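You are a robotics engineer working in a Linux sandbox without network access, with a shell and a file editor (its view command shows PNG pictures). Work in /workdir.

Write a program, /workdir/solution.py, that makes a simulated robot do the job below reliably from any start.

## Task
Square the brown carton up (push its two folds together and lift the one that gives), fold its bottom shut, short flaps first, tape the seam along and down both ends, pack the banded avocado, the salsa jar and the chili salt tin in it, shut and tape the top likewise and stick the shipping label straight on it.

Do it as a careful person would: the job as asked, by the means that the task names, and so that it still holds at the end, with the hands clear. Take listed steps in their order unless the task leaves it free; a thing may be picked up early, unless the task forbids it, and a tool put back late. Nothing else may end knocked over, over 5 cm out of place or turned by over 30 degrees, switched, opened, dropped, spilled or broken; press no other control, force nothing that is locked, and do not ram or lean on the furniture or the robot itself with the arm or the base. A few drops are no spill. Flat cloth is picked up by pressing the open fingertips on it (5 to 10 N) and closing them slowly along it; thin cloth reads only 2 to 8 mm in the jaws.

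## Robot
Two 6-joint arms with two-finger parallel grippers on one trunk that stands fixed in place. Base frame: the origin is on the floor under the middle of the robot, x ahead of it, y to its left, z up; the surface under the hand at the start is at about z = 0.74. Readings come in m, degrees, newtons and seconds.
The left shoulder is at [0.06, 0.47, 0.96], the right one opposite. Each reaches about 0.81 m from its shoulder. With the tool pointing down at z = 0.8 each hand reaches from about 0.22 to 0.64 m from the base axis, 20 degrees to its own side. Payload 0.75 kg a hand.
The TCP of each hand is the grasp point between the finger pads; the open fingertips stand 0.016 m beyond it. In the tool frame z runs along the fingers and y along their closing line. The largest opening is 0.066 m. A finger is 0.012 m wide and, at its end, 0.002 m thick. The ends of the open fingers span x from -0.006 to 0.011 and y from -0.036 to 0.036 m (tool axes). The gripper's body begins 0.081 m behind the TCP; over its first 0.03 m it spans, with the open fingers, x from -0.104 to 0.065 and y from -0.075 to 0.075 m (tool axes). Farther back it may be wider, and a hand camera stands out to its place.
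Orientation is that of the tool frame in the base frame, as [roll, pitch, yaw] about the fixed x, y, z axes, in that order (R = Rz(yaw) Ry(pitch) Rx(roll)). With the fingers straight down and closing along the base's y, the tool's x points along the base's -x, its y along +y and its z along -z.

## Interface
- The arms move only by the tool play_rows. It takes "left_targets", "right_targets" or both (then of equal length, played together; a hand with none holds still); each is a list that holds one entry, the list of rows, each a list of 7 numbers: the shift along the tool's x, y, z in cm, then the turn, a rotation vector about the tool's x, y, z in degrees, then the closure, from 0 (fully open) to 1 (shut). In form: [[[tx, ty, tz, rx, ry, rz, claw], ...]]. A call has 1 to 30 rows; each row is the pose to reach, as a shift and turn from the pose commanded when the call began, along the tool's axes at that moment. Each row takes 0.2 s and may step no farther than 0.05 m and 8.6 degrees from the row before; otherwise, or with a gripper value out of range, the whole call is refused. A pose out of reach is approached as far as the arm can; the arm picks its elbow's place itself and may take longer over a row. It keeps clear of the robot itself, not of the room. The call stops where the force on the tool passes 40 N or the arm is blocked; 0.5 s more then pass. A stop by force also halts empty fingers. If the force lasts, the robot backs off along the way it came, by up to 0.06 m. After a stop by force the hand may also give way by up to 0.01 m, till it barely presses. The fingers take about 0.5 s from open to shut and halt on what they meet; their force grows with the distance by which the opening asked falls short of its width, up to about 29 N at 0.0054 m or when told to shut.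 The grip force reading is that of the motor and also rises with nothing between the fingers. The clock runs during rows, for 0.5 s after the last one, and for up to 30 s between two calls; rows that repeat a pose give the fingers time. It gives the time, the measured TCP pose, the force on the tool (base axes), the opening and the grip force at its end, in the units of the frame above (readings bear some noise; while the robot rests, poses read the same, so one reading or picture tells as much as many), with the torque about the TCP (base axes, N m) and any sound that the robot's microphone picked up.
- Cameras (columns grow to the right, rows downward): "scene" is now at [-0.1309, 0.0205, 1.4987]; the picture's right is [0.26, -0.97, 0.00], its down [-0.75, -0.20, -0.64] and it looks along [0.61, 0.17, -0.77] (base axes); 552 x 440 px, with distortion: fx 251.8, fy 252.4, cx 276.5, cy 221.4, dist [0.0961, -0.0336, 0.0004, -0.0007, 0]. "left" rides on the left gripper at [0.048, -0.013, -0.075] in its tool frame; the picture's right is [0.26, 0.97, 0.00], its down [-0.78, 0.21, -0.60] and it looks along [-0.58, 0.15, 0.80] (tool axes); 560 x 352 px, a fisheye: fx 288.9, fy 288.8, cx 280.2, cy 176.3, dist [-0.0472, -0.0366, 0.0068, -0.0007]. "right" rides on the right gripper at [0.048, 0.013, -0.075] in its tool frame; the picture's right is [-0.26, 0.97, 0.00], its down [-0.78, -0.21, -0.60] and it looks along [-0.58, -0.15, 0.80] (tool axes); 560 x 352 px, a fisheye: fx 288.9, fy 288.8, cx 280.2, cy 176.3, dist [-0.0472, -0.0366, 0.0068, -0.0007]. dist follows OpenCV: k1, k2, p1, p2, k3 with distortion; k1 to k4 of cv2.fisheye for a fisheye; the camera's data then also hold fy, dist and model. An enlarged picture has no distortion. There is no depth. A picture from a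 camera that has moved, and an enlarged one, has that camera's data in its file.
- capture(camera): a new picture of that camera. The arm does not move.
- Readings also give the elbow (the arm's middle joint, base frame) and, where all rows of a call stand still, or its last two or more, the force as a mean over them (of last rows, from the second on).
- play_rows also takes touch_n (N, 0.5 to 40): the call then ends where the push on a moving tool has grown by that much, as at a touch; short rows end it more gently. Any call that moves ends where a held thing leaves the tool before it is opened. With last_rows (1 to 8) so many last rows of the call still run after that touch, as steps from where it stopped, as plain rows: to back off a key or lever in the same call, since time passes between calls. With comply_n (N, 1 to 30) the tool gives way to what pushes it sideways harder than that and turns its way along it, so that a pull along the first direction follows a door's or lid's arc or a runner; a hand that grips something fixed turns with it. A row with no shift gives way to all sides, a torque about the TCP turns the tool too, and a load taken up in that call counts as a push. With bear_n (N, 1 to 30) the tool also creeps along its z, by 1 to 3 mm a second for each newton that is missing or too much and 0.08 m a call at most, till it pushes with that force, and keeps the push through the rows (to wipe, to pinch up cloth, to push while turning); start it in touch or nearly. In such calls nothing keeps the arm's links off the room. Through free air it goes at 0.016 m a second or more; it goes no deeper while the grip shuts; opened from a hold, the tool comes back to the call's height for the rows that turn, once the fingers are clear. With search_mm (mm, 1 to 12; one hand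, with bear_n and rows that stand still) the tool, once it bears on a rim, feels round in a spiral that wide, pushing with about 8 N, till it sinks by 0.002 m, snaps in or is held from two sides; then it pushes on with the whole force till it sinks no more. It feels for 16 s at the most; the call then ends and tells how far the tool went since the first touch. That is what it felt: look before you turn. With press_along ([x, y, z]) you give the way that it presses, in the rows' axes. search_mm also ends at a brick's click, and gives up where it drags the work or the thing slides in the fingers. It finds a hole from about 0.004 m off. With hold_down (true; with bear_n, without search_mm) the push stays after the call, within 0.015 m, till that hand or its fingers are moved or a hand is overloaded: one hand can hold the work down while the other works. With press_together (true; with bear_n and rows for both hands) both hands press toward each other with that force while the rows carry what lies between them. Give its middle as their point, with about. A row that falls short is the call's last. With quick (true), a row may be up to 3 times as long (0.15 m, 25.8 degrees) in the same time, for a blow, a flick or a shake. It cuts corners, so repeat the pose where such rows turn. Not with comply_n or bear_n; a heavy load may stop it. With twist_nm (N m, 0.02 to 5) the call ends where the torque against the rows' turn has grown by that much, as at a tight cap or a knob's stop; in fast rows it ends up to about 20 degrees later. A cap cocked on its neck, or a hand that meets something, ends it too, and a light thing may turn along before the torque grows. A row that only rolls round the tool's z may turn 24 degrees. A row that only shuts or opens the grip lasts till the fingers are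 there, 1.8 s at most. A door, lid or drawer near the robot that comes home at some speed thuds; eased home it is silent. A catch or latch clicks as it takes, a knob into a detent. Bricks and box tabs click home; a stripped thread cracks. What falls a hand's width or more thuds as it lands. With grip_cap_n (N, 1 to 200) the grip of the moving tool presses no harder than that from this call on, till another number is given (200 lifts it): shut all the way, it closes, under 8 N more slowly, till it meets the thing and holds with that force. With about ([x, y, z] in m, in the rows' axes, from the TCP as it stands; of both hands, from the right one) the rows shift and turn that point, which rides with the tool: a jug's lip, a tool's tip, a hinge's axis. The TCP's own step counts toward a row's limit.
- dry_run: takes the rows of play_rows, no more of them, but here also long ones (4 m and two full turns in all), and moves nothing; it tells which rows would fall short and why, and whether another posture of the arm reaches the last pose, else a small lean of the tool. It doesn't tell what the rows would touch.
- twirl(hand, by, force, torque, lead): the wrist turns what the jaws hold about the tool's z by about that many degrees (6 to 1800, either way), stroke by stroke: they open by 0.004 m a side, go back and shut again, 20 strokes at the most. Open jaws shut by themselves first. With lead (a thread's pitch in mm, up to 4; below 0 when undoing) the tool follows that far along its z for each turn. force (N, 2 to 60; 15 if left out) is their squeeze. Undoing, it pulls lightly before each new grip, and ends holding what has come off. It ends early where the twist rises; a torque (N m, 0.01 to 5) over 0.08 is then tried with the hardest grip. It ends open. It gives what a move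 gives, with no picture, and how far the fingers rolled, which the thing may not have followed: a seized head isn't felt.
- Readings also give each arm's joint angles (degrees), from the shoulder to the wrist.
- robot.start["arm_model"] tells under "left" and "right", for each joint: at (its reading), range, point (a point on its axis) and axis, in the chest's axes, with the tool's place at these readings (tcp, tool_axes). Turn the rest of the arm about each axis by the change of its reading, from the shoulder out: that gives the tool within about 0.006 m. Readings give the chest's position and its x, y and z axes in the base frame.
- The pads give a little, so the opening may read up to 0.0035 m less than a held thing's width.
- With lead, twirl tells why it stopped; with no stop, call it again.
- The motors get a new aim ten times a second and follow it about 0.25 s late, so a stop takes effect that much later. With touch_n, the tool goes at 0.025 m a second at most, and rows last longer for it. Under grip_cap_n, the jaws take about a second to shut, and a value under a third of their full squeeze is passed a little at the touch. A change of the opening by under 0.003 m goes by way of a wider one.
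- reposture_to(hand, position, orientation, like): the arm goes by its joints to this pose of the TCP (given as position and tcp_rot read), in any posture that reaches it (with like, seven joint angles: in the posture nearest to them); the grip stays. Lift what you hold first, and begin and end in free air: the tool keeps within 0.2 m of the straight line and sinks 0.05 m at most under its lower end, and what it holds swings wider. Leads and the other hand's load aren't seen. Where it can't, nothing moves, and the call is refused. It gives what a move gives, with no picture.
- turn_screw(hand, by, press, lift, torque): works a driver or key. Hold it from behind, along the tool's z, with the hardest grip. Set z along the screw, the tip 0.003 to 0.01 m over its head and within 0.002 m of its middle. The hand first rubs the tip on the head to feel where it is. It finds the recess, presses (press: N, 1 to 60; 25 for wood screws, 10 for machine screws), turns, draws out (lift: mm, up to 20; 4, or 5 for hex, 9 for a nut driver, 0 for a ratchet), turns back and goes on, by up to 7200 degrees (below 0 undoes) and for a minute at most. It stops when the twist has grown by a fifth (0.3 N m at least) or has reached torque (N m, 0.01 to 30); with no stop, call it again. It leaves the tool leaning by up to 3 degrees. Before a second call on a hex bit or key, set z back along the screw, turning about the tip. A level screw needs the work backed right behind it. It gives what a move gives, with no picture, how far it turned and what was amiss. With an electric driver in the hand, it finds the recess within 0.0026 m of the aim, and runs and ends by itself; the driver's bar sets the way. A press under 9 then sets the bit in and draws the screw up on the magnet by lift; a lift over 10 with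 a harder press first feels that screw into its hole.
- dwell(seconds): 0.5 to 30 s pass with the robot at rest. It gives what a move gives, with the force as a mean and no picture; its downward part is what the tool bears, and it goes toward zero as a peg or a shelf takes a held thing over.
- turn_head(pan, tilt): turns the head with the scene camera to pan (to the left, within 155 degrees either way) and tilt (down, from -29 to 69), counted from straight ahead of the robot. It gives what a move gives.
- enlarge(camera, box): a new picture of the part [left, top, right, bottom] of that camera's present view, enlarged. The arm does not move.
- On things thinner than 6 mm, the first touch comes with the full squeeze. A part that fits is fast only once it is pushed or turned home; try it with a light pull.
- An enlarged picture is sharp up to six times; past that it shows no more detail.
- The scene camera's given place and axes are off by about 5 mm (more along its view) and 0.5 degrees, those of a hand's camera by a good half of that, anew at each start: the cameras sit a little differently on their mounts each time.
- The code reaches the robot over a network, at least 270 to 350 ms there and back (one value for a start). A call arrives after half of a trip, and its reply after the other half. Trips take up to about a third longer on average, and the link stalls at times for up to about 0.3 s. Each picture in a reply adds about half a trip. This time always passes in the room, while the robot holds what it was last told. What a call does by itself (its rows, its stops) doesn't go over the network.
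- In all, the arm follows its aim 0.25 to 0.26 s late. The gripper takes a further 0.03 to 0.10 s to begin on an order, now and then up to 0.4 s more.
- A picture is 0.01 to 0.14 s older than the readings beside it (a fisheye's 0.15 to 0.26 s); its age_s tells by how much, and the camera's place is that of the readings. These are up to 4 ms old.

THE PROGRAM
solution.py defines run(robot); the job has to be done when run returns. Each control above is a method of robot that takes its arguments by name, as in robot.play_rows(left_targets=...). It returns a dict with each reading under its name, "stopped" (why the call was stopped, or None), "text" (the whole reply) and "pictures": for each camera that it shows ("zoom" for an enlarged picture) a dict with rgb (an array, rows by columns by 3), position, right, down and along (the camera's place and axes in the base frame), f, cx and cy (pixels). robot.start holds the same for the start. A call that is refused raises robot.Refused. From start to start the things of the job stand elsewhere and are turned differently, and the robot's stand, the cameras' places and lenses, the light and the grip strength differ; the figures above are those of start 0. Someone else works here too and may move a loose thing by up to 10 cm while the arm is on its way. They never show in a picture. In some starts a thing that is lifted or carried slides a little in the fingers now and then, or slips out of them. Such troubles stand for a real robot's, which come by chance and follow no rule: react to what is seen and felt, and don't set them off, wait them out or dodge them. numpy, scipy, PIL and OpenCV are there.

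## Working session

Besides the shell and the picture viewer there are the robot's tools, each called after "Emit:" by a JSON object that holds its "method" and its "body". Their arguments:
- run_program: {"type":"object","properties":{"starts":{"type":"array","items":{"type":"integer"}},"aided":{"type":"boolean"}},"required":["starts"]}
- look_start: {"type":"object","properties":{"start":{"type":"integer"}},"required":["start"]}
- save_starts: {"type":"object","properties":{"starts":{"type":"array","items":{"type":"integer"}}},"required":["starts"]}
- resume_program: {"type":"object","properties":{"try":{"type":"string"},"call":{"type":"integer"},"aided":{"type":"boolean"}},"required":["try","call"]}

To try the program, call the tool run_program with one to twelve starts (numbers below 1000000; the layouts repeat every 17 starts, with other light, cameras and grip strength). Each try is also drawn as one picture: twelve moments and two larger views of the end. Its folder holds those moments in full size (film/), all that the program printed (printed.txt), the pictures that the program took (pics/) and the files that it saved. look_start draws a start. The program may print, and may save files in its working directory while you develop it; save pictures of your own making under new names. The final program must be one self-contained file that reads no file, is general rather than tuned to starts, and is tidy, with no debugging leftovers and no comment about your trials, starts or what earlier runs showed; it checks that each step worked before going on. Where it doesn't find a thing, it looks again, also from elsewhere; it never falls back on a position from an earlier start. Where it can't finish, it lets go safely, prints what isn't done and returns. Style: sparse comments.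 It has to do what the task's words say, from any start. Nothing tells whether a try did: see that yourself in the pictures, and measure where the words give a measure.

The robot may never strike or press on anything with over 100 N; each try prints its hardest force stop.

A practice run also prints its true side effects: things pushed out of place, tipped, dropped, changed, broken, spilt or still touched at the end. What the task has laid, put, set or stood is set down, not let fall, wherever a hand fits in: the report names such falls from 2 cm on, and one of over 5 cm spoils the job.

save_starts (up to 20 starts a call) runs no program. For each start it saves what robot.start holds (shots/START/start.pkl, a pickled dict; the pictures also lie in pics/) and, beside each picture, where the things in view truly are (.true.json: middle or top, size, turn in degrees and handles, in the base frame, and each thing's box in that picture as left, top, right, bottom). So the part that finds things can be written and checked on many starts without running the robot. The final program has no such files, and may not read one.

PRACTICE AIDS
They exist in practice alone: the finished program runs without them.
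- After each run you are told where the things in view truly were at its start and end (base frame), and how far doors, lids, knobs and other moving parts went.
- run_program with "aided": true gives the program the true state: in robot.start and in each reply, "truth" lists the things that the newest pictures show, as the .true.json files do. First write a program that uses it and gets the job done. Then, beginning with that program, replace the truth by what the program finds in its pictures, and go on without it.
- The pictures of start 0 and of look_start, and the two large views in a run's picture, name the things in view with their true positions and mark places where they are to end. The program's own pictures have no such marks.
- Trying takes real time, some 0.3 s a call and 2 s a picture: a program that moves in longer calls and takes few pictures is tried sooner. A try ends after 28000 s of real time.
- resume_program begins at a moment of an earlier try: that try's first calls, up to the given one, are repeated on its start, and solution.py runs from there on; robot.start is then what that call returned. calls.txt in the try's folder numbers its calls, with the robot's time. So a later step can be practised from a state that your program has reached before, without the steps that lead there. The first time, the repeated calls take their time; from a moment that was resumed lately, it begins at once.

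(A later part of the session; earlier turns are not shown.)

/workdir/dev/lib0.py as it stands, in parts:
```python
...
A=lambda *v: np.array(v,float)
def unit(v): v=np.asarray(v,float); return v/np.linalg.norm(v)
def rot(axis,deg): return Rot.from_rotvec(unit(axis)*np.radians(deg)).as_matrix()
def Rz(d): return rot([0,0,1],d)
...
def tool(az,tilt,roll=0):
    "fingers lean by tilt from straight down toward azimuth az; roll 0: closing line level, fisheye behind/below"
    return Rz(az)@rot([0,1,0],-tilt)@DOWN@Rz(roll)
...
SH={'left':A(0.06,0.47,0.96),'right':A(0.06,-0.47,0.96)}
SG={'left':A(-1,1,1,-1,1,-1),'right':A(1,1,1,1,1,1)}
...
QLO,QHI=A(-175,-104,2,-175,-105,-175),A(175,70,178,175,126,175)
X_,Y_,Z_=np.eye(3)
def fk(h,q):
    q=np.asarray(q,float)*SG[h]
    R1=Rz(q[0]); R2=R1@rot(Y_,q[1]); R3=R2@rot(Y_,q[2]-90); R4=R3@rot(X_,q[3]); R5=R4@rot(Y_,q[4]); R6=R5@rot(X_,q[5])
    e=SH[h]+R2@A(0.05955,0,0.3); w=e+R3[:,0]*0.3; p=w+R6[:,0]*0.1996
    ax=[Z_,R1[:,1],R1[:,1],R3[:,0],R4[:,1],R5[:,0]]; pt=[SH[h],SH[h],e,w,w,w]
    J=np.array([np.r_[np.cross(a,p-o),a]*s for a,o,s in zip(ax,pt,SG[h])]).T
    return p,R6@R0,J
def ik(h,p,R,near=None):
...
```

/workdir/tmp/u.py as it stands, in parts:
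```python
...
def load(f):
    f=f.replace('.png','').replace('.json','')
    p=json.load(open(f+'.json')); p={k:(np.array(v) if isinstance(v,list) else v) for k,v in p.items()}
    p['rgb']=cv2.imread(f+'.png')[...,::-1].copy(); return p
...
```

View /workdir/tmp/m.png

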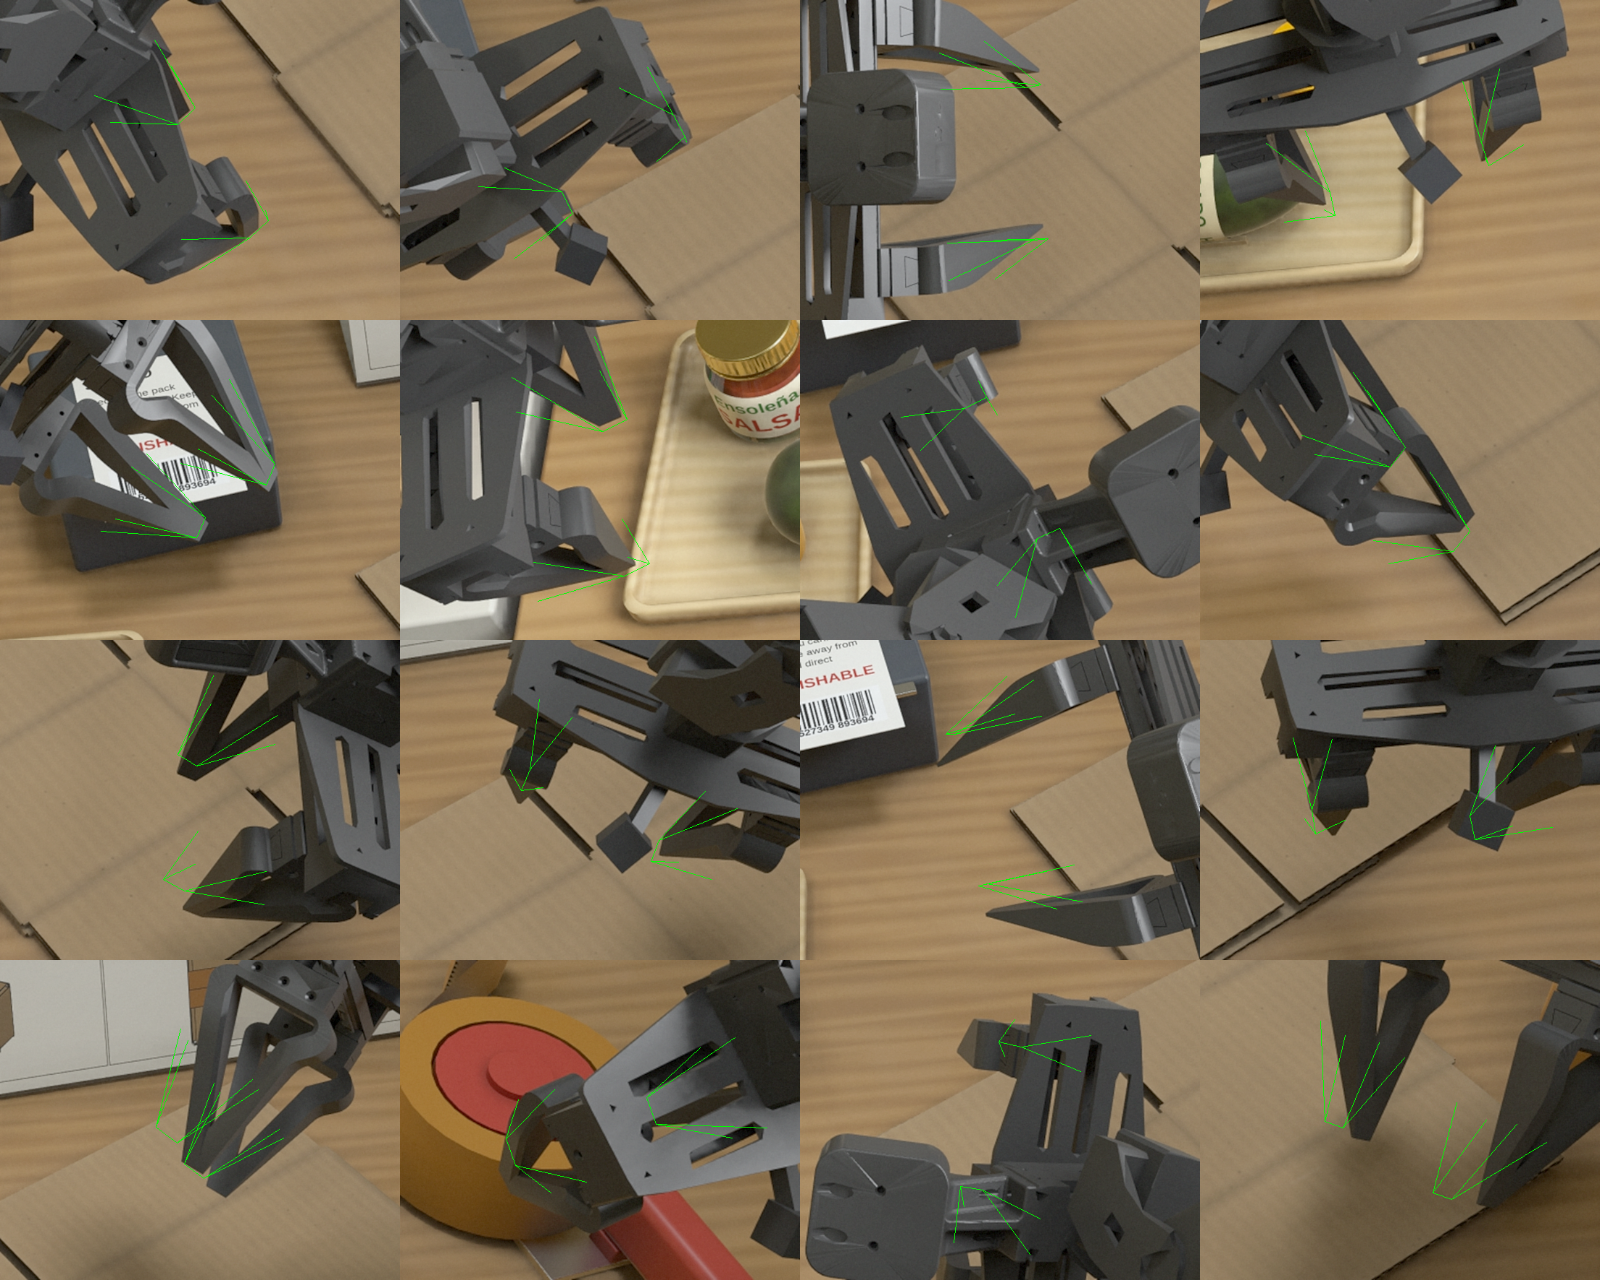

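```bash
cd /workdir && cat > tmp/design.py <<'E'
import sys; sys.path.insert(0,'dev')
from lib0 import *
rng=np.random.default_rng(0); C=A(-0.13,0,1.5)
def segd(P,a,b,E):
    # distance of segment a-b from the sight line P->E
    t=np.linspace(0,1,12)[:,None]; X=a+t*(b-a); d=unit(E-P); v=X-P; s=np.clip(v@d,0,1); return np.linalg.norm(v-s[:,None]*d,axis=1).min()
def rows(h,q,pts=((0,.033,.016),(0,-.033,.016))):
    p,R,J=fk(h,q); out=[]; o=0 if h=='left' else 6
    for a in pts:
        X=p+R@A(*a); M=np.zeros((3,18)); M[:,o:o+6]=(J[:3]+np.cross(J[3:].T,X-p).T)*np.pi/180
        M[:,12:15]=-np.cross(np.eye(3),X-C).T*np.pi/180; M[:,15:]=-np.eye(3)/1000; out.append((X,M*1000))
    return out
def cands(h,n):
    L=[]
    while len(L)<n:
        P=rng.uniform((0.22,-0.5,0.85),(0.48,0.3,1.12)); az,t,ro=rng.integers(-18,18)*10,rng.integers(0,21)*5,rng.integers(-18,18)*10; P=P.round(2); R=tool(az,t,ro); q=ik(h,P,R)
        if q is None or (q<QLO+12).any() or (q>QHI-12).any() or q[2]<35 or abs(q[3])>130 or q[4]<15 or abs(q[5])>150: continue
        d=unit(P-C); B=C+d*(0.74-C[2])/d[2]
        if not(0.33<B[0]<0.57 and -0.36<B[1]<-0.10 or 0.33<B[0]<0.42 and -0.1<B[1]<0.2): continue
        if R[:,2]@d>0.4 or R[:,2]@d<-0.5 or abs(R[:,1]@d)>0.7: continue
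        K=P+A([0,.08,-.08],[0,-.08,-.08],[-.11,0,-.1],[-.11,0,-.14],[.065,0,-.075],[0,0,.02],[0,0,-.24])@R.T
        if K[:,2].min()<0.85 or K[:,0].max()>0.53 or K[-1,0]<0.14: continue
        qq=q*SG[h]; e=SH[h]+Rz(qq[0])@rot(Y_,qq[1])@A(.06,0,.3); w=P-0.2*R[:,2]
        if min(segd(P,e,w,C),segd(P,SH[h],e,C))<0.09 or segd(P,K[2],K[3],C)<0.065 or segd(P,K[4],K[4],C)<0.05: continue
        Pj=np.eye(3)-np.outer(d,d); L.append(((tuple(P),az,t,ro),sum((Pj@M).T@(Pj@M) for X,M in rows(h,q))/0.7**2,h,q))
    return L
W=[]
for h,n in(('left',40),('right',40)):
    k=0
    while k<n:
        P=rng.uniform((0.3,-0.25,0.76),(0.5,0.2,0.98)) if h=='left' else rng.uniform((0.3,-0.55,0.76),(0.5,-0.05,1.05))
        q=ik(h,P,tool(rng.uniform(-110,0) if h=='left' else rng.uniform(0,130),rng.uniform(0,60),rng.uniform(-90,90)))
        if q is not None: W.append(rows(h,q)[0][1]); k+=1
WW=sum(M.T@M for M in W)/len(W)
H0=np.diag(1/np.r_[[1,1,1,2.5,2.5,2.5]*2,[.4]*3,[4]*3]**2)
L=cands('left',250)+cands('right',250); S=[]
def cost(H): return np.sqrt(np.trace(np.linalg.solve(H,WW)))
for k in range(16):
    H=H0+sum(s[1] for s in S); S.append(min((c for c in L if c[2]==('left','right')[k%2] and all(c is not s for s in S)),key=lambda c:cost(H+c[1])))
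for it in range(2):
    for k in range(16):
        H=H0+sum(s[1] for i,s in enumerate(S) if i!=k); S[k]=min((c for c in L if c[2]==S[k][2] and all(c is not s for i,s in enumerate(S) if i!=k)),key=lambda c:cost(H+c[1]))
H=H0+sum(s[1] for s in S); print(cost(H0),cost(H),np.sqrt(np.diag(np.linalg.inv(H))).round(2))
for h in('left','right'):
    s=sorted([x for x in S if x[2]==h],key=lambda x:x[3][3])
    print(h,[(*map(float,x[0][0]),*map(int,x[0][1:])) for x in s]); print(np.array([x[3] for x in s]).round())
E
time python3 tmp/design.py
```

```text
21.730772151232944 1.132690478194819 [0.07 0.13 0.19 0.13 0.12 0.47 0.1  0.12 0.18 0.13 0.13 0.59 0.07 0.09 0.09 1.13 1.07 0.86]
left [(0.26, 0.14, 0.92, 160, 45, -160), (0.38, -0.08, 0.9, -110, 50, 0), (0.23, -0.12, 1.05, -110, 60, 0), (0.25, -0.21, 0.98, -110, 70, -90), (0.24, 0.14, 0.96, -130, 80, -120), (0.29, 0.14, 0.87, -90, 50, -110), (0.39, -0.15, 0.92, -90, 85, -130), (0.23, -0.17, 1.07, -110, 100, -160)]
[[ 49.  36.  75.  21. 109.   8.]
 [ 48.  48.  58.  53.  58. -86.]
 [ 62.  27.  73.  58.  49. -76.]
 [ 63.  51.  50.  73.  46.   4.]
 [ 30.  20. 119.  76.  89. -20.]
 [ 38.  11. 133.  91.  37. -21.]
 [ 52.  54.  67. 118.  44.  -0.]
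 [ 62.  40.  73. 120.  57.  34.]]
right [(0.29, -0.28, 0.87, 160, 35, 30), (0.39, -0.29, 0.88, 140, 35, 10), (0.32, -0.25, 0.94, 140, 75, 130), (0.26, 0.14, 0.95, 130, 55, 100), (0.22, -0.2, 1.03, 80, 55, -40), (0.31, 0.14, 0.88, 120, 60, 120), (0.22, 0.04, 1.01, 160, 80, 10), (0.39, -0.26, 0.93, 70, 75, 120)]
[[  24.   17.  114.   24.   77. -117.]
 [  14.   25.   98.   28.   80. -126.]
 [  13.   29.  103.   53.  105.  -12.]
 [  58.   53.   43.   55.   72.   15.]
 [  40.  -33.  142.   58.   39. -117.]
 [  54.   57.   51.   65.   61.   25.]
 [  52.   50.   52.   76.  105.  -96.]
 [   6.   11.  139.  106.   64.  -30.]]
real	0m20.199s
user	0m20.275s
sys	0m0.036s
```

```bash
cd /workdir && mkdir -p src && cat > src/a_core.py <<'E'
import cv2
import numpy as np
from scipy.optimize import least_squares
from scipy.spatial.transform import Rotation

X, Y, Z = np.eye(3)
HANDS = ('left', 'right')
TABLE = 0.74
TIP = 0.016
JAWS = 0.066


class Failed(Exception):
    pass


# ---------------------------------------------------------------- geometry

def vec(*v):
    return np.array(v, float)


def norm(v):
    return float(np.linalg.norm(v))


def unit(v):
    return np.asarray(v, float) / norm(v)


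def turn(rotvec):
    return Rotation.from_rotvec(rotvec, degrees=True).as_matrix()


def rotvec(R):
    return Rotation.from_matrix(R).as_rotvec(degrees=True)


def rz(angle):
    return turn(Z * angle)


def cos(angle):
    return np.cos(np.radians(angle))


def sin(angle):
    return np.sin(np.radians(angle))


def heading(v):
    return float(np.degrees(np.arctan2(v[1], v[0])))


def wrap(angle, period=360):
    return (angle + period / 2) % period - period / 2


def tool(azimuth, tilt, roll=0):
    """Fingers lean by tilt from straight down toward azimuth; at roll 0 they close level."""
    return rz(azimuth) @ turn(-Y * tilt) @ np.diag([-1., 1, -1]) @ rz(roll)


def at_tip(point, R, gap=None):
    return np.asarray(point, float) - R[:, 2] * TIP, R, gap


# ---------------------------------------------------------------- arms

SHOULDER = {'left': vec(0.06, 0.47, 0.96), 'right': vec(0.06, -0.47, 0.96)}
SENSE = {'left': vec(-1, 1, 1, -1, 1, -1), 'right': np.ones(6)}
LOW, HIGH = vec(-175, -104, 2, -175, -105, -175), vec(175, 70, 178, 175, 126, 175)
STIFFNESS = vec(75, 260, 260, 55, 110, 20)
UPPER_ARM, FOREARM, HAND = vec(0.05955, 0, 0.3), 0.3, 0.1996
FLANGE = turn(Y * 90)


def forward(hand, q):
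    """TCP, tool axes and Jacobian at the joint angles q."""
    q = q * SENSE[hand]
    waist = rz(q[0])
    fore = waist @ turn(Y * (q[1] + q[2] - 90))
    rolled = fore @ turn(X * q[3])
    bent = rolled @ turn(Y * q[4])
    base = SHOULDER[hand]
    elbow = base + waist @ turn(Y * q[1]) @ UPPER_ARM
    wrist = elbow + fore[:, 0] * FOREARM
    p = wrist + bent[:, 0] * HAND
    axes = np.array([Z, waist[:, 1], waist[:, 1], fore[:, 0], rolled[:, 1], bent[:, 0]])
    arms = p - np.array([base, base, elbow, wrist, wrist, wrist])
    return p, bent @ turn(X * q[5]) @ FLANGE, np.c_[np.cross(axes, arms), axes].T * SENSE[hand]


def inverse(hand, p, R, near=None):
    """Joint angles for a pose (the wrist posture nearest to near), or None beyond reach."""
    d = p - R[:, 2] * HAND - SHOULDER[hand]
    upper, span = norm(UPPER_ARM), norm(d)
    if not 0.05 < span < upper + FOREARM:
        return None
    crank = np.degrees(np.arctan2(UPPER_ARM[0], UPPER_ARM[2]))
    inner = np.degrees(np.arccos((upper ** 2 + FOREARM ** 2 - span ** 2) / (2 * upper * FOREARM)))
    lift = np.degrees(np.arctan2(np.hypot(d[0], d[1]), d[2])
                      - np.arccos((upper ** 2 + span ** 2 - FOREARM ** 2) / (2 * upper * span)))
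    arm = [heading(d), lift - crank, 180 - inner + crank]
    M = (rz(arm[0]) @ turn(Y * (arm[1] + arm[2] - 90))).T @ R @ FLANGE.T
    a, b, c = np.degrees([np.arctan2(M[1, 0], -M[2, 0]), np.arccos(np.clip(M[0, 0], -1, 1)),
                          np.arctan2(M[0, 1], M[0, 2])])
    ways = [vec(*arm, a, b, c) * SENSE[hand], vec(*arm, wrap(a + 180), -b, wrap(c + 180)) * SENSE[hand]]
    return ways[0] if near is None else min(ways, key=lambda q: np.abs(q - near).sum())


def in_range(q, margin=0):
    return q is not None and (q > LOW + margin).all() and (q < HIGH - margin).all()


class Rig:
    """The two arms in true coordinates: readings and commands pass through the joint offsets."""

    def __init__(self, robot):
        self.robot, self.reply = robot, robot.start
        self.offset = {h: np.zeros(6) for h in HANDS}
        self.command = {h: self.reading(h) for h in HANDS}
        self.goal = {h: self.pose(h) for h in HANDS}
        self.jaws = {h: self.gap(h) for h in HANDS}

    def call(self, name, **args):
        reply = getattr(self.robot, name)(**args)
        if 'left_position' in reply:
            self.reply = reply
        return reply

    def reading(self, hand):
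        R = Rotation.from_euler('xyz', self.reply[hand + '_tcp_rot'], degrees=True).as_matrix()
        return np.array(self.reply[hand + '_position']), R

    def joints(self, hand):
        coarse = np.delete(np.array(self.reply[hand + '_joint angles'], float), 2)
        p, R, J = forward(hand, coarse)
        seen_p, seen_R = self.reading(hand)
        error = np.r_[seen_p - p, np.radians(rotvec(seen_R @ R.T)) * 0.05]
        J = J * vec(1, 1, 1, 0.05, 0.05, 0.05)[:, None]
        return coarse + np.degrees(np.linalg.solve(J.T @ J + 1e-2 * np.eye(6), J.T @ error))

    def pose(self, hand):
        return forward(hand, self.joints(hand) + self.offset[hand])[:2]

    def place(self, hand):
        return self.pose(hand)[0]

    def tip(self, hand):
        p, R = self.pose(hand)
        return p + R[:, 2] * TIP

    def force(self, hand):
        return np.array(self.reply[hand + '_contact_force'])

    def gap(self, hand):
        return self.reply[hand + '_finger_gap']

    def reposture(self, hand, p, R, like=None):
        q = inverse(hand, p, R, like)
        if q is None:
            raise Failed(f'the {hand} hand cannot reach {np.round(p, 2)}')
        q = q - self.offset[hand]
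        told_p, told_R, _ = forward(hand, q)
        angles = Rotation.from_matrix(told_R).as_euler('xyz', degrees=True)
        self.call('reposture_to', hand=hand, position=told_p.tolist(), orientation=angles.tolist(),
                  like=np.insert(q, 2, 0).tolist())
        self.command[hand], self.goal[hand] = (told_p, told_R), (np.array(p, float), R)

    def play(self, rows, **options):
        """Plays rows of (TCP, axes, jaw gap) per hand; tells whether all of them ran."""
        for first in range(0, len(next(iter(rows.values()))), 30):
            args, told = {}, {}
            for h in rows:
                p0, R0 = self.command[h]
                q, targets = self.joints(h) + self.offset[h], []
                for p, R, gap in rows[h][first:first + 30]:
                    q = inverse(h, p, R, q)
                    if q is None:
                        raise Failed(f'the {h} hand cannot reach {np.round(p, 2)}')
                    told[h] = forward(h, q - self.offset[h])[:2]
                    targets.append([*(R0.T @ (told[h][0] - p0) * 100).tolist(),
                                    *rotvec(R0.T @ told[h][1]).tolist(), float(np.clip(1 - gap / JAWS, 0, 1))])
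                args[h + '_targets'] = [targets]
            reply = self.call('play_rows', **args, **options)
            for h in rows:
                p, R, self.jaws[h] = rows[h][first:first + 30][-1]
                self.command[h], self.goal[h] = told[h], (p, R)
            if reply['stopped'] or 'out of reach' in reply['text']:
                for h in rows:
                    self.command[h], self.goal[h] = self.reading(h), self.pose(h)
                return False
        return True

    def move(self, step=0.03, swing=7, rows=1, **args):
        """Straight moves through a hand's waypoints (TCP, axes, gap); None keeps a part as it is."""
        ways = {h: args.pop(h) for h in HANDS if h in args}
        ways = {h: w if isinstance(w, list) else [w] for h, w in ways.items()}
        now = {h: (*self.goal[h], self.jaws[h]) for h in ways}
        path = {h: [] for h in ways}
        for k in range(max(map(len, ways.values()))):
            then, n = {}, rows
            for h, way in ways.items():
                given = (*(way[k] if k < len(way) else ()), None, None, None)
                then[h] = [old if new is None else new for old, new in zip(now[h], given)]
                n = max(n, np.ceil(norm(then[h][0] - now[h][0]) / step),
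                        np.ceil(norm(rotvec(now[h][1].T @ then[h][1])) / swing))
            for h in ways:
                (p0, R0, g0), (p1, R1, g1) = now[h], then[h]
                for t in np.arange(1, n + 1) / n:
                    path[h].append((p0 + t * (p1 - p0), R0 @ turn(t * rotvec(R0.T @ R1)), g0 + t * (g1 - g0)))
            now = then
        return self.play(path, **args)

    def shift(self, hand, by, **options):
        return self.move(**{hand: (self.goal[hand][0] + by,)}, **options)

    def settle(self, tolerance=0.0012, tries=4, **wanted):
        """Trims the commands until the hands stand at the wanted poses despite friction and load."""
        for _ in range(tries):
            trims = {}
            for h, (p, R, *_) in wanted.items():
                here, axes = self.pose(h)
                if norm(p - here) > tolerance or norm(rotvec(R @ axes.T)) > 2:
                    trims[h] = (self.goal[h][0] + 0.9 * (p - here), turn(0.7 * rotvec(R @ axes.T)) @ self.goal[h][1])
            if not trims or not self.move(**trims):
                break

    def bear(self, hand, force, way=-Z, rows=8, **options):
        """Presses along way with that force, then reads the command back from the motors' load."""
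        self.move(**{hand: ()}, rows=rows, bear_n=force, press_along=(self.command[hand][1].T @ way).tolist(), **options)
        q = self.joints(hand)
        wrench = np.r_[self.reply.get(hand + '_mean force', self.force(hand)), self.reply[hand + '_torque']]
        told = forward(hand, q - np.degrees(forward(hand, q)[2].T @ wrench / STIFFNESS))[0]
        crept = way * ((told - self.command[hand][0]) @ way)
        self.command[hand] = (self.command[hand][0] + crept, self.command[hand][1])
        self.goal[hand] = (self.goal[hand][0] + crept, self.goal[hand][1])

E
cat > src/b_camera.py <<'E'

# ---------------------------------------------------------------- pictures

class View:
    def __init__(self, picture, correction=np.zeros(6)):
        self.data, self.rgb = picture, picture['rgb'].astype(np.float32)
        self.f, self.centre = picture['f'], vec(picture['cx'], picture['cy'])
        self.size = vec(*picture['rgb'].shape[1::-1])
        self.correct(correction)

    def correct(self, correction):
        d = self.data
        self.axes = turn(correction[:3]) @ np.c_[d['right'], d['down'], d['along']]
        self.origin = np.array(d['position']) + correction[3:]

    def project(self, points):
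        """Pixels of points; lens distortion is left out, since only enlarged pictures are measured."""
        v = (np.asarray(points) - self.origin) @ self.axes
        return self.centre + self.f * v[..., :2] / v[..., 2:]

    def ray(self, pixels):
        xy = (np.asarray(pixels, float) - self.centre) / self.f
        return np.concatenate([xy, np.ones_like(xy[..., :1])], -1) @ self.axes.T

    def lift(self, pixels, height):
        d = self.ray(pixels)
        return self.origin + d * (height - self.origin[2]) / d[..., 2:]

    def metres_per_pixel(self, point):
        return (point - self.origin) @ self.axes[:, 2] / self.f


def sample(image, pixels):
    flat = np.asarray(pixels, np.float32).reshape(1, -1, 2)
    parts = [cv2.remap(image, flat[:, i:i + 30000], None, cv2.INTER_LINEAR, borderMode=cv2.BORDER_REPLICATE)[0]
             for i in range(0, flat.shape[1], 30000)]
    return np.concatenate(parts).reshape(*np.shape(pixels)[:-1], *image.shape[2:])


class Eye:
    """The head camera, with the error of its mount taken out."""

    def __init__(self, rig):
        self.rig, self.correction = rig, np.zeros(6)
        rig.call('turn_head', pan=-10, tilt=48)
        self.whole = rig.call('capture', camera='scene')['pictures']['scene']

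    def look(self, point, radius):
        w = self.whole
        v = (point - w['position']) @ np.c_[w['right'], w['down'], w['along']]
        xy = v[:2] / v[2]
        r2 = xy @ xy
        middle = vec(w['cx'], w['cy']) + w['f'] * xy * (1 + w['dist'][0] * r2 + w['dist'][1] * r2 ** 2)
        size = vec(*w['rgb'].shape[1::-1])
        half = np.minimum(size / size[1] * radius * w['f'] / v[2], size / 2)
        middle = np.clip(middle, half, size - half)
        box = [int(round(c)) for c in (*(middle - half), *(middle + half))]
        return View(self.rig.call('enlarge', camera='scene', box=box)['pictures']['zoom'], self.correction)

E
cat > src/c_calib.py <<'E'

# ---------------------------------------------------------------- calibration

PARK = {'left': (vec(0.25, 0.45, 1.02), tool(0, 0)), 'right': (vec(0.24, -0.70, 1.02), tool(-30, 0))}
SHOW_POSES = {
    'left': [(0.26, 0.14, 0.92, 160, 45, -160), (0.38, -0.08, 0.90, -110, 50, 0), (0.23, -0.12, 1.05, -110, 60, 0),
             (0.25, -0.21, 0.98, -110, 70, -90), (0.23, -0.17, 1.07, -110, 100, -160),
             (0.39, -0.15, 0.92, -90, 85, -130), (0.29, 0.14, 0.89, -90, 50, -110), (0.24, 0.14, 0.96, -130, 80, -120)],
    'right': [(0.29, -0.28, 0.87, 160, 35, 30), (0.39, -0.29, 0.88, 140, 35, 10), (0.22, -0.20, 1.03, 80, 55, -40),
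              (0.22, 0.04, 1.01, 160, 80, 10), (0.26, 0.14, 0.95, 130, 55, 100), (0.31, 0.14, 0.90, 120, 60, 120),
              (0.32, -0.25, 0.94, 140, 75, 130), (0.39, -0.26, 0.93, 70, 75, 120)]}
FINGER = vec(-0.0055, 0.0055, 0.0015, 0.016, -0.012, 0.013, 0.010)


def finger_ends(gap):
    """Corners of the last 20 mm of both fingers in tool axes, the four at the tip first."""
    x0, x1, thin, end, x2, x3, thick = FINGER
    corners = [(x, gap / 2 + y, end) for x in (x0, x1) for y in (0, thin)]
    corners += [(x, gap / 2 + y, -0.004) for x in (x2, x3) for y in (0, thick)]
    return np.array([corners]) * vec([1, 1, 1], [1, -1, 1])[:, None]


def finger_outline(view, p, R, gap):
    """Points of the fingers' outline in tool axes, with their outward normals in the picture."""
    points, normals = [], []
    for corners in finger_ends(gap):
        uv = view.project(p + corners @ R.T)
        hull = cv2.convexHull(uv.astype(np.float32), returnPoints=False)[:, 0]
        for a, b in zip(hull, np.roll(hull, -1)):
            length = norm(uv[b] - uv[a])
            if min(a, b) < 4 and length > 4:
                n = vec(uv[b, 1] - uv[a, 1], uv[a, 0] - uv[b, 0]) / length
                for t in np.linspace(0.15, 0.85, 5 if length > 15 else 2):
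                    points.append(corners[a] + t * (corners[b] - corners[a]))
                    normals.append(n * np.sign(n @ (uv[a] - uv.mean(0))))
    return np.array(points), np.array(normals)


class Sighting:
    """One picture of a hand's open fingers."""

    def __init__(self, hand, q, gap, view):
        self.hand, self.q, self.gap, self.view = hand, q, gap, view
        warm = np.log(view.rgb[..., 0] - 0.5 * view.rgb[..., 2] + 30)
        self.image = cv2.GaussianBlur(warm, (0, 0), 1.2)
        self.points = self.normals = self.found = None

    def pixels(self, x):
        self.view.correct(x[12:])
        p, R, _ = forward(self.hand, self.q + (x[:6] if self.hand == 'left' else x[6:12]))
        return self.view.project(p + self.points @ R.T)

    def search(self, x, reach, each):
        """Finds the outline within reach (m) of where x puts it, as a whole or point by point."""
        self.view.correct(x[12:])
        p, R, _ = forward(self.hand, self.q + (x[:6] if self.hand == 'left' else x[6:12]))
        self.points, self.normals = finger_outline(self.view, p, R, self.gap)
        self.scale = self.view.metres_per_pixel(p)
        uv, n, span = self.pixels(x), self.normals, reach / self.scale
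        if each:
            tried = uv + np.arange(-span, span, 0.25)[:, None, None] * n
            rise = sample(self.image, tried + 1.5 * n) - sample(self.image, tried - 1.5 * n)
            self.found, self.weight = tried[rise.argmax(0), np.arange(len(uv))], rise.max(0) > 0.2
        else:
            grid = np.arange(-span, span, 2)
            tried = uv + np.stack(np.meshgrid(grid, grid), -1).reshape(-1, 1, 2)
            rise = np.clip(sample(self.image, tried + 5 * n) - sample(self.image, tried - 5 * n), -0.6, 0.6)
            self.found, self.weight = tried[rise.mean(1).argmax()], np.full(len(uv), 0.3)

    def errors(self, x):
        return ((self.pixels(x) - self.found) * self.normals).sum(1) * self.scale * 1000 * self.weight


def fit_offsets(sightings):
    """Joint offsets of both arms and the camera's correction that explain the sightings."""
    spread = np.r_[[1, 1, 1, 2.5, 2.5, 2.5] * 2, [0.4] * 3, [0.004] * 3]
    x = np.zeros(18)
    for reach, each in ((0.04, False), (0.012, False), (0.003, True), (0.0015, True)):
        for s in sightings:
            s.search(x, reach, each)
        x = least_squares(lambda x: np.concatenate([s.errors(x) for s in sightings] + [0.7 * x / spread]),
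                          x, x_scale=spread, loss='soft_l1', f_scale=0.5, ftol=1e-4).x
    agree = np.concatenate([(np.abs(s.errors(x)) < 1) & s.weight for s in sightings])
    return x, agree.mean()


def calibrate(rig, eye):
    sightings = []
    for hand in HANDS:
        for *p, azimuth, tilt, roll in SHOW_POSES[hand]:
            try:
                rig.reposture(hand, vec(*p), tool(azimuth, tilt, roll))
            except rig.robot.Refused:
                continue
            sightings.append(Sighting(hand, rig.joints(hand), rig.gap(hand), eye.look(rig.tip(hand), 0.075)))
        rig.reposture(hand, *PARK[hand])
    x, agreement = fit_offsets(sightings)
    if agreement < 0.5:
        raise Failed('the fingers were not seen well enough to guide the arms')
    rig.offset, eye.correction = {'left': x[:6], 'right': x[6:12]}, x[12:]
    rig.goal = {h: rig.pose(h) for h in HANDS}

E
cat > src/dev.py <<'E'

# ================= development only
import pickle, os, copy
np.set_printoptions(precision=4,suppress=True,linewidth=170)
LOG=open('log.txt','w') if os.environ.get('OFFLINE') is None else None
def fm(v,n=0,k=1): return '('+','.join('%.*f'%(n,x*k) for x in v)+')'
def mm(v): return fm(v,0,1000)
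def log(*a): print(*a,file=LOG,flush=True)
TRUTH={}; SNAP=[]; MEM={}; NCALL=[0]
_call=Rig.call
def call(self,name,**args):
    r=_call(self,name,**args); NCALL[0]+=1
    if 'truth' in r: TRUTH.clear(); TRUTH.update({t['name']:t for t in r['truth']})
    if r.get('stopped'): log('  STOP',NCALL[0],r['stopped'][:90])
    if 'out of reach' in r['text']: log('  REACH',NCALL[0],[l[:170] for l in r['text'].split('\n') if 'out of reach' in l])
    if 'left_position' in r: pickle.dump((name,args,{k:v for k,v in r.items() if k not in('pictures','text')}),open('hist.pkl','ab'))
    return r
Rig.call=call
def mark(name,rig,eye,*more):
    "state for resuming after the call just made"
    st={k:v for k,v in rig.__dict__.items() if k!='robot'}; st['reply']={k:v for k,v in rig.reply.items() if k!='pictures'}
    pickle.dump((st,eye.correction,eye.whole,[{k:v for k,v in m.__dict__.items() if k not in('rig','eye')} for m in more],NCALL[0],dict(TRUTH)),open('mark_%s.pkl'%name,'wb'))
    log('MARK',name,'call',NCALL[0],'t',rig.reply['time_s'])
def resume(robot,run,name):
    st,corr,whole,more,n,T=pickle.load(open('/workdir/runs/%s/mark_%s.pkl'%(run,name),'rb'))
    rig=Rig(robot) if 'left_position' in robot.start else Rig.__new__(Rig)
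    rig.robot=robot; rig.__dict__.update(st); eye=Eye.__new__(Eye); eye.rig=rig; eye.correction=corr; eye.whole=whole; NCALL[0]=n; TRUTH.update(T)
    return rig,eye,more
def tr(n): return TRUTH.get(n)
def angles():
    s=''
    for n,t in TRUTH.items():
        if n=='brown carton': s='C%s y%.0f t%.0f'%(mm(t['centre']),t['yaw'],t['tilt'])+s
        elif n.endswith('wall'):
            if 'w=' not in s: s+=' w=%.0f'%(180-t['now'] if 'back' in n else t['now'])
        elif n.endswith('flap') and abs(t['now'])>1.5: s+=' %s%s=%.0f'%(n.split()[2][0].replace('b','k'),n.split()[3][0],t['now'])
    return s
def brief(rig,tag='',hands=HANDS):
    log(tag,*[h[0]+mm(rig.tip(h))+'F'+fm(rig.force(h)) for h in hands],angles())
def away(rig):
    rig.call('turn_head',pan=-100,tilt=-25); rig.call('capture',camera='scene')
E
cat > dev/t.py <<'E'
def run(robot):
    rig=Rig(robot)
    for h in HANDS: rig.reposture(h,*PARK[h])
    eye=Eye(rig); T=dict(TRUTH)
    V=[eye.look(vec(*p),w).data for p,w in(((0.40,-0.2,0.74),0.22),((0.42,0.15,0.76),0.2),((0.43,-0.5,0.76),0.2),((0.42,-0.12,0.76),0.45))]
    global fit_offsets
    f=fit_offsets
    def ff(S):
        pickle.dump(([(s.hand,s.q,s.gap,s.view.data) for s in S],T,V,eye.whole),open('D.pkl','wb')); x,a=f(S); log(x,a); return x,1
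    fit_offsets=ff
    calibrate(rig,eye); mark('cal',rig,eye)
    away(rig)
E
cat > mk.sh <<'E'
#!/bin/bash
cd /workdir; cat src/[a-z]_*.py src/dev.py "$@" > solution.py; cat src/[a-z]_*.py src/dev.py > tmp/sol.py; python3 -m py_compile solution.py
E
./mk.sh dev/t.py
```

```text
(no output)
```

Emit:
{"method": "run_program", "body": {"starts": [4,11], "aided": true}}

```text
start 4: the program ran to its end; ended at 60 s after 44 calls; force stops 0; side effects: none; picture: runs/023_start4/film.png
truly, at the start (base frame, m): brown carton middle [0.421, -0.201, 0.742], turned -65.0 degrees; banded avocado middle [0.355, 0.155, 0.772], turned -94.0 degrees; brown carton inside top [0.38, -0.22, 0.813], turned -65.0 degrees; salsa jar middle [0.429, 0.202, 0.778], turned -94.0 degrees; chili salt tin middle [0.423, 0.112, 0.761], turned -94.0 degrees; shipping label middle [0.551, 0.036, 0.815], turned -82.0 degrees; goods tray middle [0.392, 0.16, 0.746], turned -94.0 degrees; brown carton left bottom flap middle [0.333, -0.209, 0.748], turned to 0.0 degrees (shut 90.0, open 0.0); brown carton front bottom flap middle [0.343, -0.238, 0.742], turned to 0.0 degrees (shut 90.0, open 0.0); brown carton left wall middle [0.408, -0.174, 0.748], turned to 2.0 degrees (shut 90.0, open 0.0); brown carton back bottom flap middle [0.401, -0.365, 0.751], turned to 0.0 degrees (shut 90.0, open 0.0); label feeder middle [0.576, 0.039, 0.777], turned -82.0 degrees; brown carton back wall middle [0.48, -0.328, 0.751], turned to 178.0 degrees (shut 90.0, open 0.0); brown carton left top flap middle [0.483, -0.14, 0.748], turned to 0.0 degrees (shut 90.0, open 0.0); brown carton front top flap middle [0.499, -0.165, 0.742], turned to 0.0 degrees (shut 90.0, open 0.0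); brown carton back top flap middle [0.558, -0.292, 0.751], turned to 0.0 degrees (shut 90.0, open 0.0)
truly, at the end (base frame, m): brown carton middle [0.421, -0.201, 0.742], turned -65.0 degrees; banded avocado middle [0.355, 0.155, 0.772], turned -94.0 degrees; brown carton inside top [0.38, -0.22, 0.813], turned -65.0 degrees; salsa jar middle [0.429, 0.202, 0.778], turned -94.0 degrees; chili salt tin middle [0.423, 0.112, 0.761], turned -94.0 degrees; shipping label middle [0.551, 0.036, 0.815], turned -82.0 degrees; red tape gun middle [0.436, -0.556, 0.769], turned 8.0 degrees; linen caddy middle [0.537, 0.52, 0.764], turned -90.0 degrees; caddy knob middle [0.395, 0.737, 0.761], turned -90.0 degrees; goods tray middle [0.392, 0.16, 0.746], turned -94.0 degrees; brown carton right bottom flap middle [0.417, -0.39, 0.744], turned to -0.0 degrees (shut 90.0, open 0.0)
truly, parts that move: brown carton left bottom flap turns from 90 (shut) to 0 (open) degrees: 0 at the start, 0 to 0 on the way, 0 at the end; brown carton front bottom flap turns from 90 (shut) to 0 (open) degrees: 0 at the start, 0 to 0 on the way, 0 at the end; brown carton left wall turns from 90 (shut) to 0 (open) degrees: 2 at the start, 2 to 2 on the way, 2 at the end; brown carton back bottom flap turns from 90 (shut) to 0 (open) degrees: 0 at the start, 0 to 0 on the way, 0 at the end; brown carton back wall turns from 90 (shut) to 0 (open) degrees: 178 at the start, 178 to 178 on the way, 178 at the end; brown carton left top flap turns from 90 (shut) to 0 (open) degrees: 0 at the start, 0 to 0 on the way, 0 at the end; brown carton front top flap turns from 90 (shut) to 0 (open) degrees: 0 at the start, 0 to 0 on the way, 0 at the end; brown carton back top flap turns from 90 (shut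) to 0 (open) degrees: 0 at the start, 0 to 0 on the way, 0 at the end

start 11: the program ran to its end; ended at 58 s after 44 calls; force stops 1, the hardest at 40 N; side effects: none; picture: runs/023_start11/film.png
truly, at the start (base frame, m): brown carton middle [0.363, -0.066, 0.742], turned -108.0 degrees; banded avocado middle [0.284, 0.246, 0.772], turned -88.0 degrees; brown carton inside top [0.321, -0.052, 0.813], turned -108.0 degrees; salsa jar middle [0.351, 0.301, 0.778], turned -88.0 degrees; chili salt tin middle [0.355, 0.211, 0.761], turned -88.0 degrees; shipping label middle [0.526, 0.154, 0.815], turned -79.0 degrees; brown carton left bottom flap middle [0.294, -0.012, 0.748], turned to 0.0 degrees (shut 90.0, open 0.0); brown carton front bottom flap middle [0.281, -0.04, 0.742], turned to 0.0 degrees (shut 90.0, open 0.0); goods tray middle [0.319, 0.255, 0.746], turned -88.0 degrees; brown carton back bottom flap middle [0.239, -0.173, 0.751], turned to 0.0 degrees (shut 90.0, open 0.0); brown carton left wall middle [0.372, -0.037, 0.748], turned to 2.0 degrees (shut 90.0, open 0.0); brown carton back wall middle [0.321, -0.199, 0.751], turned to 178.0 degrees (shut 90.0, open 0.0); label feeder middle [0.551, 0.159, 0.777], turned -79.0 degrees; brown carton left top flap middle [0.451, -0.062, 0.748], turned to 0.0 degrees (shut 90.0, open 0.0); brown carton front top flap middle [0.446, -0.092, 0.742], turned to 0.0 degrees (shut 90.0, open 0.0); brown carton back top flap middle [0.403, -0.225, 0.751], turned to 0.0 degrees (shut 90.0, open 0.0)
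truly, at the end (base frame, m): brown carton middle [0.363, -0.066, 0.742], turned -108.0 degrees; banded avocado middle [0.284, 0.246, 0.772], turned -88.0 degrees; brown carton inside top [0.321, -0.052, 0.813], turned -108.0 degrees; salsa jar middle [0.351, 0.301, 0.778], turned -88.0 degrees; chili salt tin middle [0.355, 0.211, 0.761], turned -88.0 degrees; shipping label middle [0.526, 0.154, 0.815], turned -79.0 degrees; goods tray middle [0.319, 0.255, 0.746], turned -88.0 degrees; red tape gun middle [0.395, -0.406, 0.769], turned 26.0 degrees; linen caddy middle [0.487, 0.67, 0.764], turned -90.0 degrees
truly, parts that move: brown carton left bottom flap turns from 90 (shut) to 0 (open) degrees: 0 at the start, 0 to 0 on the way, 0 at the end; brown carton front bottom flap turns from 90 (shut) to 0 (open) degrees: 0 at the start, 0 to 0 on the way, 0 at the end; brown carton back bottom flap turns from 90 (shut) to 0 (open) degrees: 0 at the start, 0 to 0 on the way, 0 at the end; brown carton left wall turns from 90 (shut) to 0 (open) degrees: 2 at the start, 2 to 2 on the way, 2 at the end; brown carton back wall turns from 90 (shut) to 0 (open) degrees: 178 at the start, 178 to 178 on the way, 178 at the end; brown carton left top flap turns from 90 (shut) to 0 (open) degrees: 0 at the start, 0 to 0 on the way, 0 at the end; brown carton front top flap turns from 90 (shut) to 0 (open) degrees: 0 at the start, 0 to 0 on the way, 0 at the end; brown carton back top flap turns from 90 (shut) to 0 (open) degrees: 0 at the start, 0 to 0 on the way, 0 at the end
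```

```bash
cd /workdir && cat runs/023*/log.txt; cat > tmp/c2.py <<'E'
import os,sys; os.environ['OFFLINE']='1'; sys.path.insert(0,'tmp')
from sol import *
import time
D,T,V,W=pickle.load(open(sys.argv[1]+'/D.pkl','rb')); S=[Sighting(h,q,g,View(p)) for h,q,g,p in D]
t=time.time(); x,a=fit_offsets(S); print(x,a,time.time()-t); ims=[]
for s in S:
    im=(255*(s.view.rgb[...,::-1]/255)**.7).astype(np.uint8).copy(); uv=s.pixels(x)
    for p,q,w in zip(uv,s.found,s.weight):
        cv2.circle(im,tuple(map(int,p.round())),1,(0,255,0),-1)
    c=uv.mean(0).astype(int); c=np.clip(c,(170,140),s.view.size-(170,140)).astype(int); ims.append(im[c[1]-140:c[1]+140,c[0]-170:c[0]+170])
while len(ims)%4: ims.append(ims[0]*0)
cv2.imwrite('tmp/m.png',np.vstack([np.hstack(ims[i:i+4]) for i in range(0,len(ims),4)]))
E
python3 tmp/c2.py runs/023_start4
```

```text
  STOP 26 stopped (right hand): the force on the tool passed its limit at 40 N (the readings are fro
[ 1.3264  0.3455 -0.5008 -3.3186 -0.2038  4.707   1.3954  0.1825 -0.3316 -4.9423  1.2544  4.4048  0.208  -0.3625 -0.2816 -0.0016 -0.0078 -0.0028] 0.6120331950207469
MARK cal call 42 t 52.9
[ 0.5381 -0.0837 -0.1985 -1.4796  2.1996  1.2873  1.8335 -0.0533 -0.1882 -4.9922  1.9154 -1.0392  0.6481 -0.3569  0.679  -0.013  -0.0102 -0.0035] 0.5945378151260504
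MARK cal call 42 t 54.5
[ 0.5381 -0.0837 -0.1985 -1.4796  2.1996  1.2873  1.8335 -0.0533 -0.1882 -4.9922  1.9154 -1.0392  0.6481 -0.3569  0.679  -0.013  -0.0102 -0.0035] 0.5945378151260504 1.4127209186553955
```

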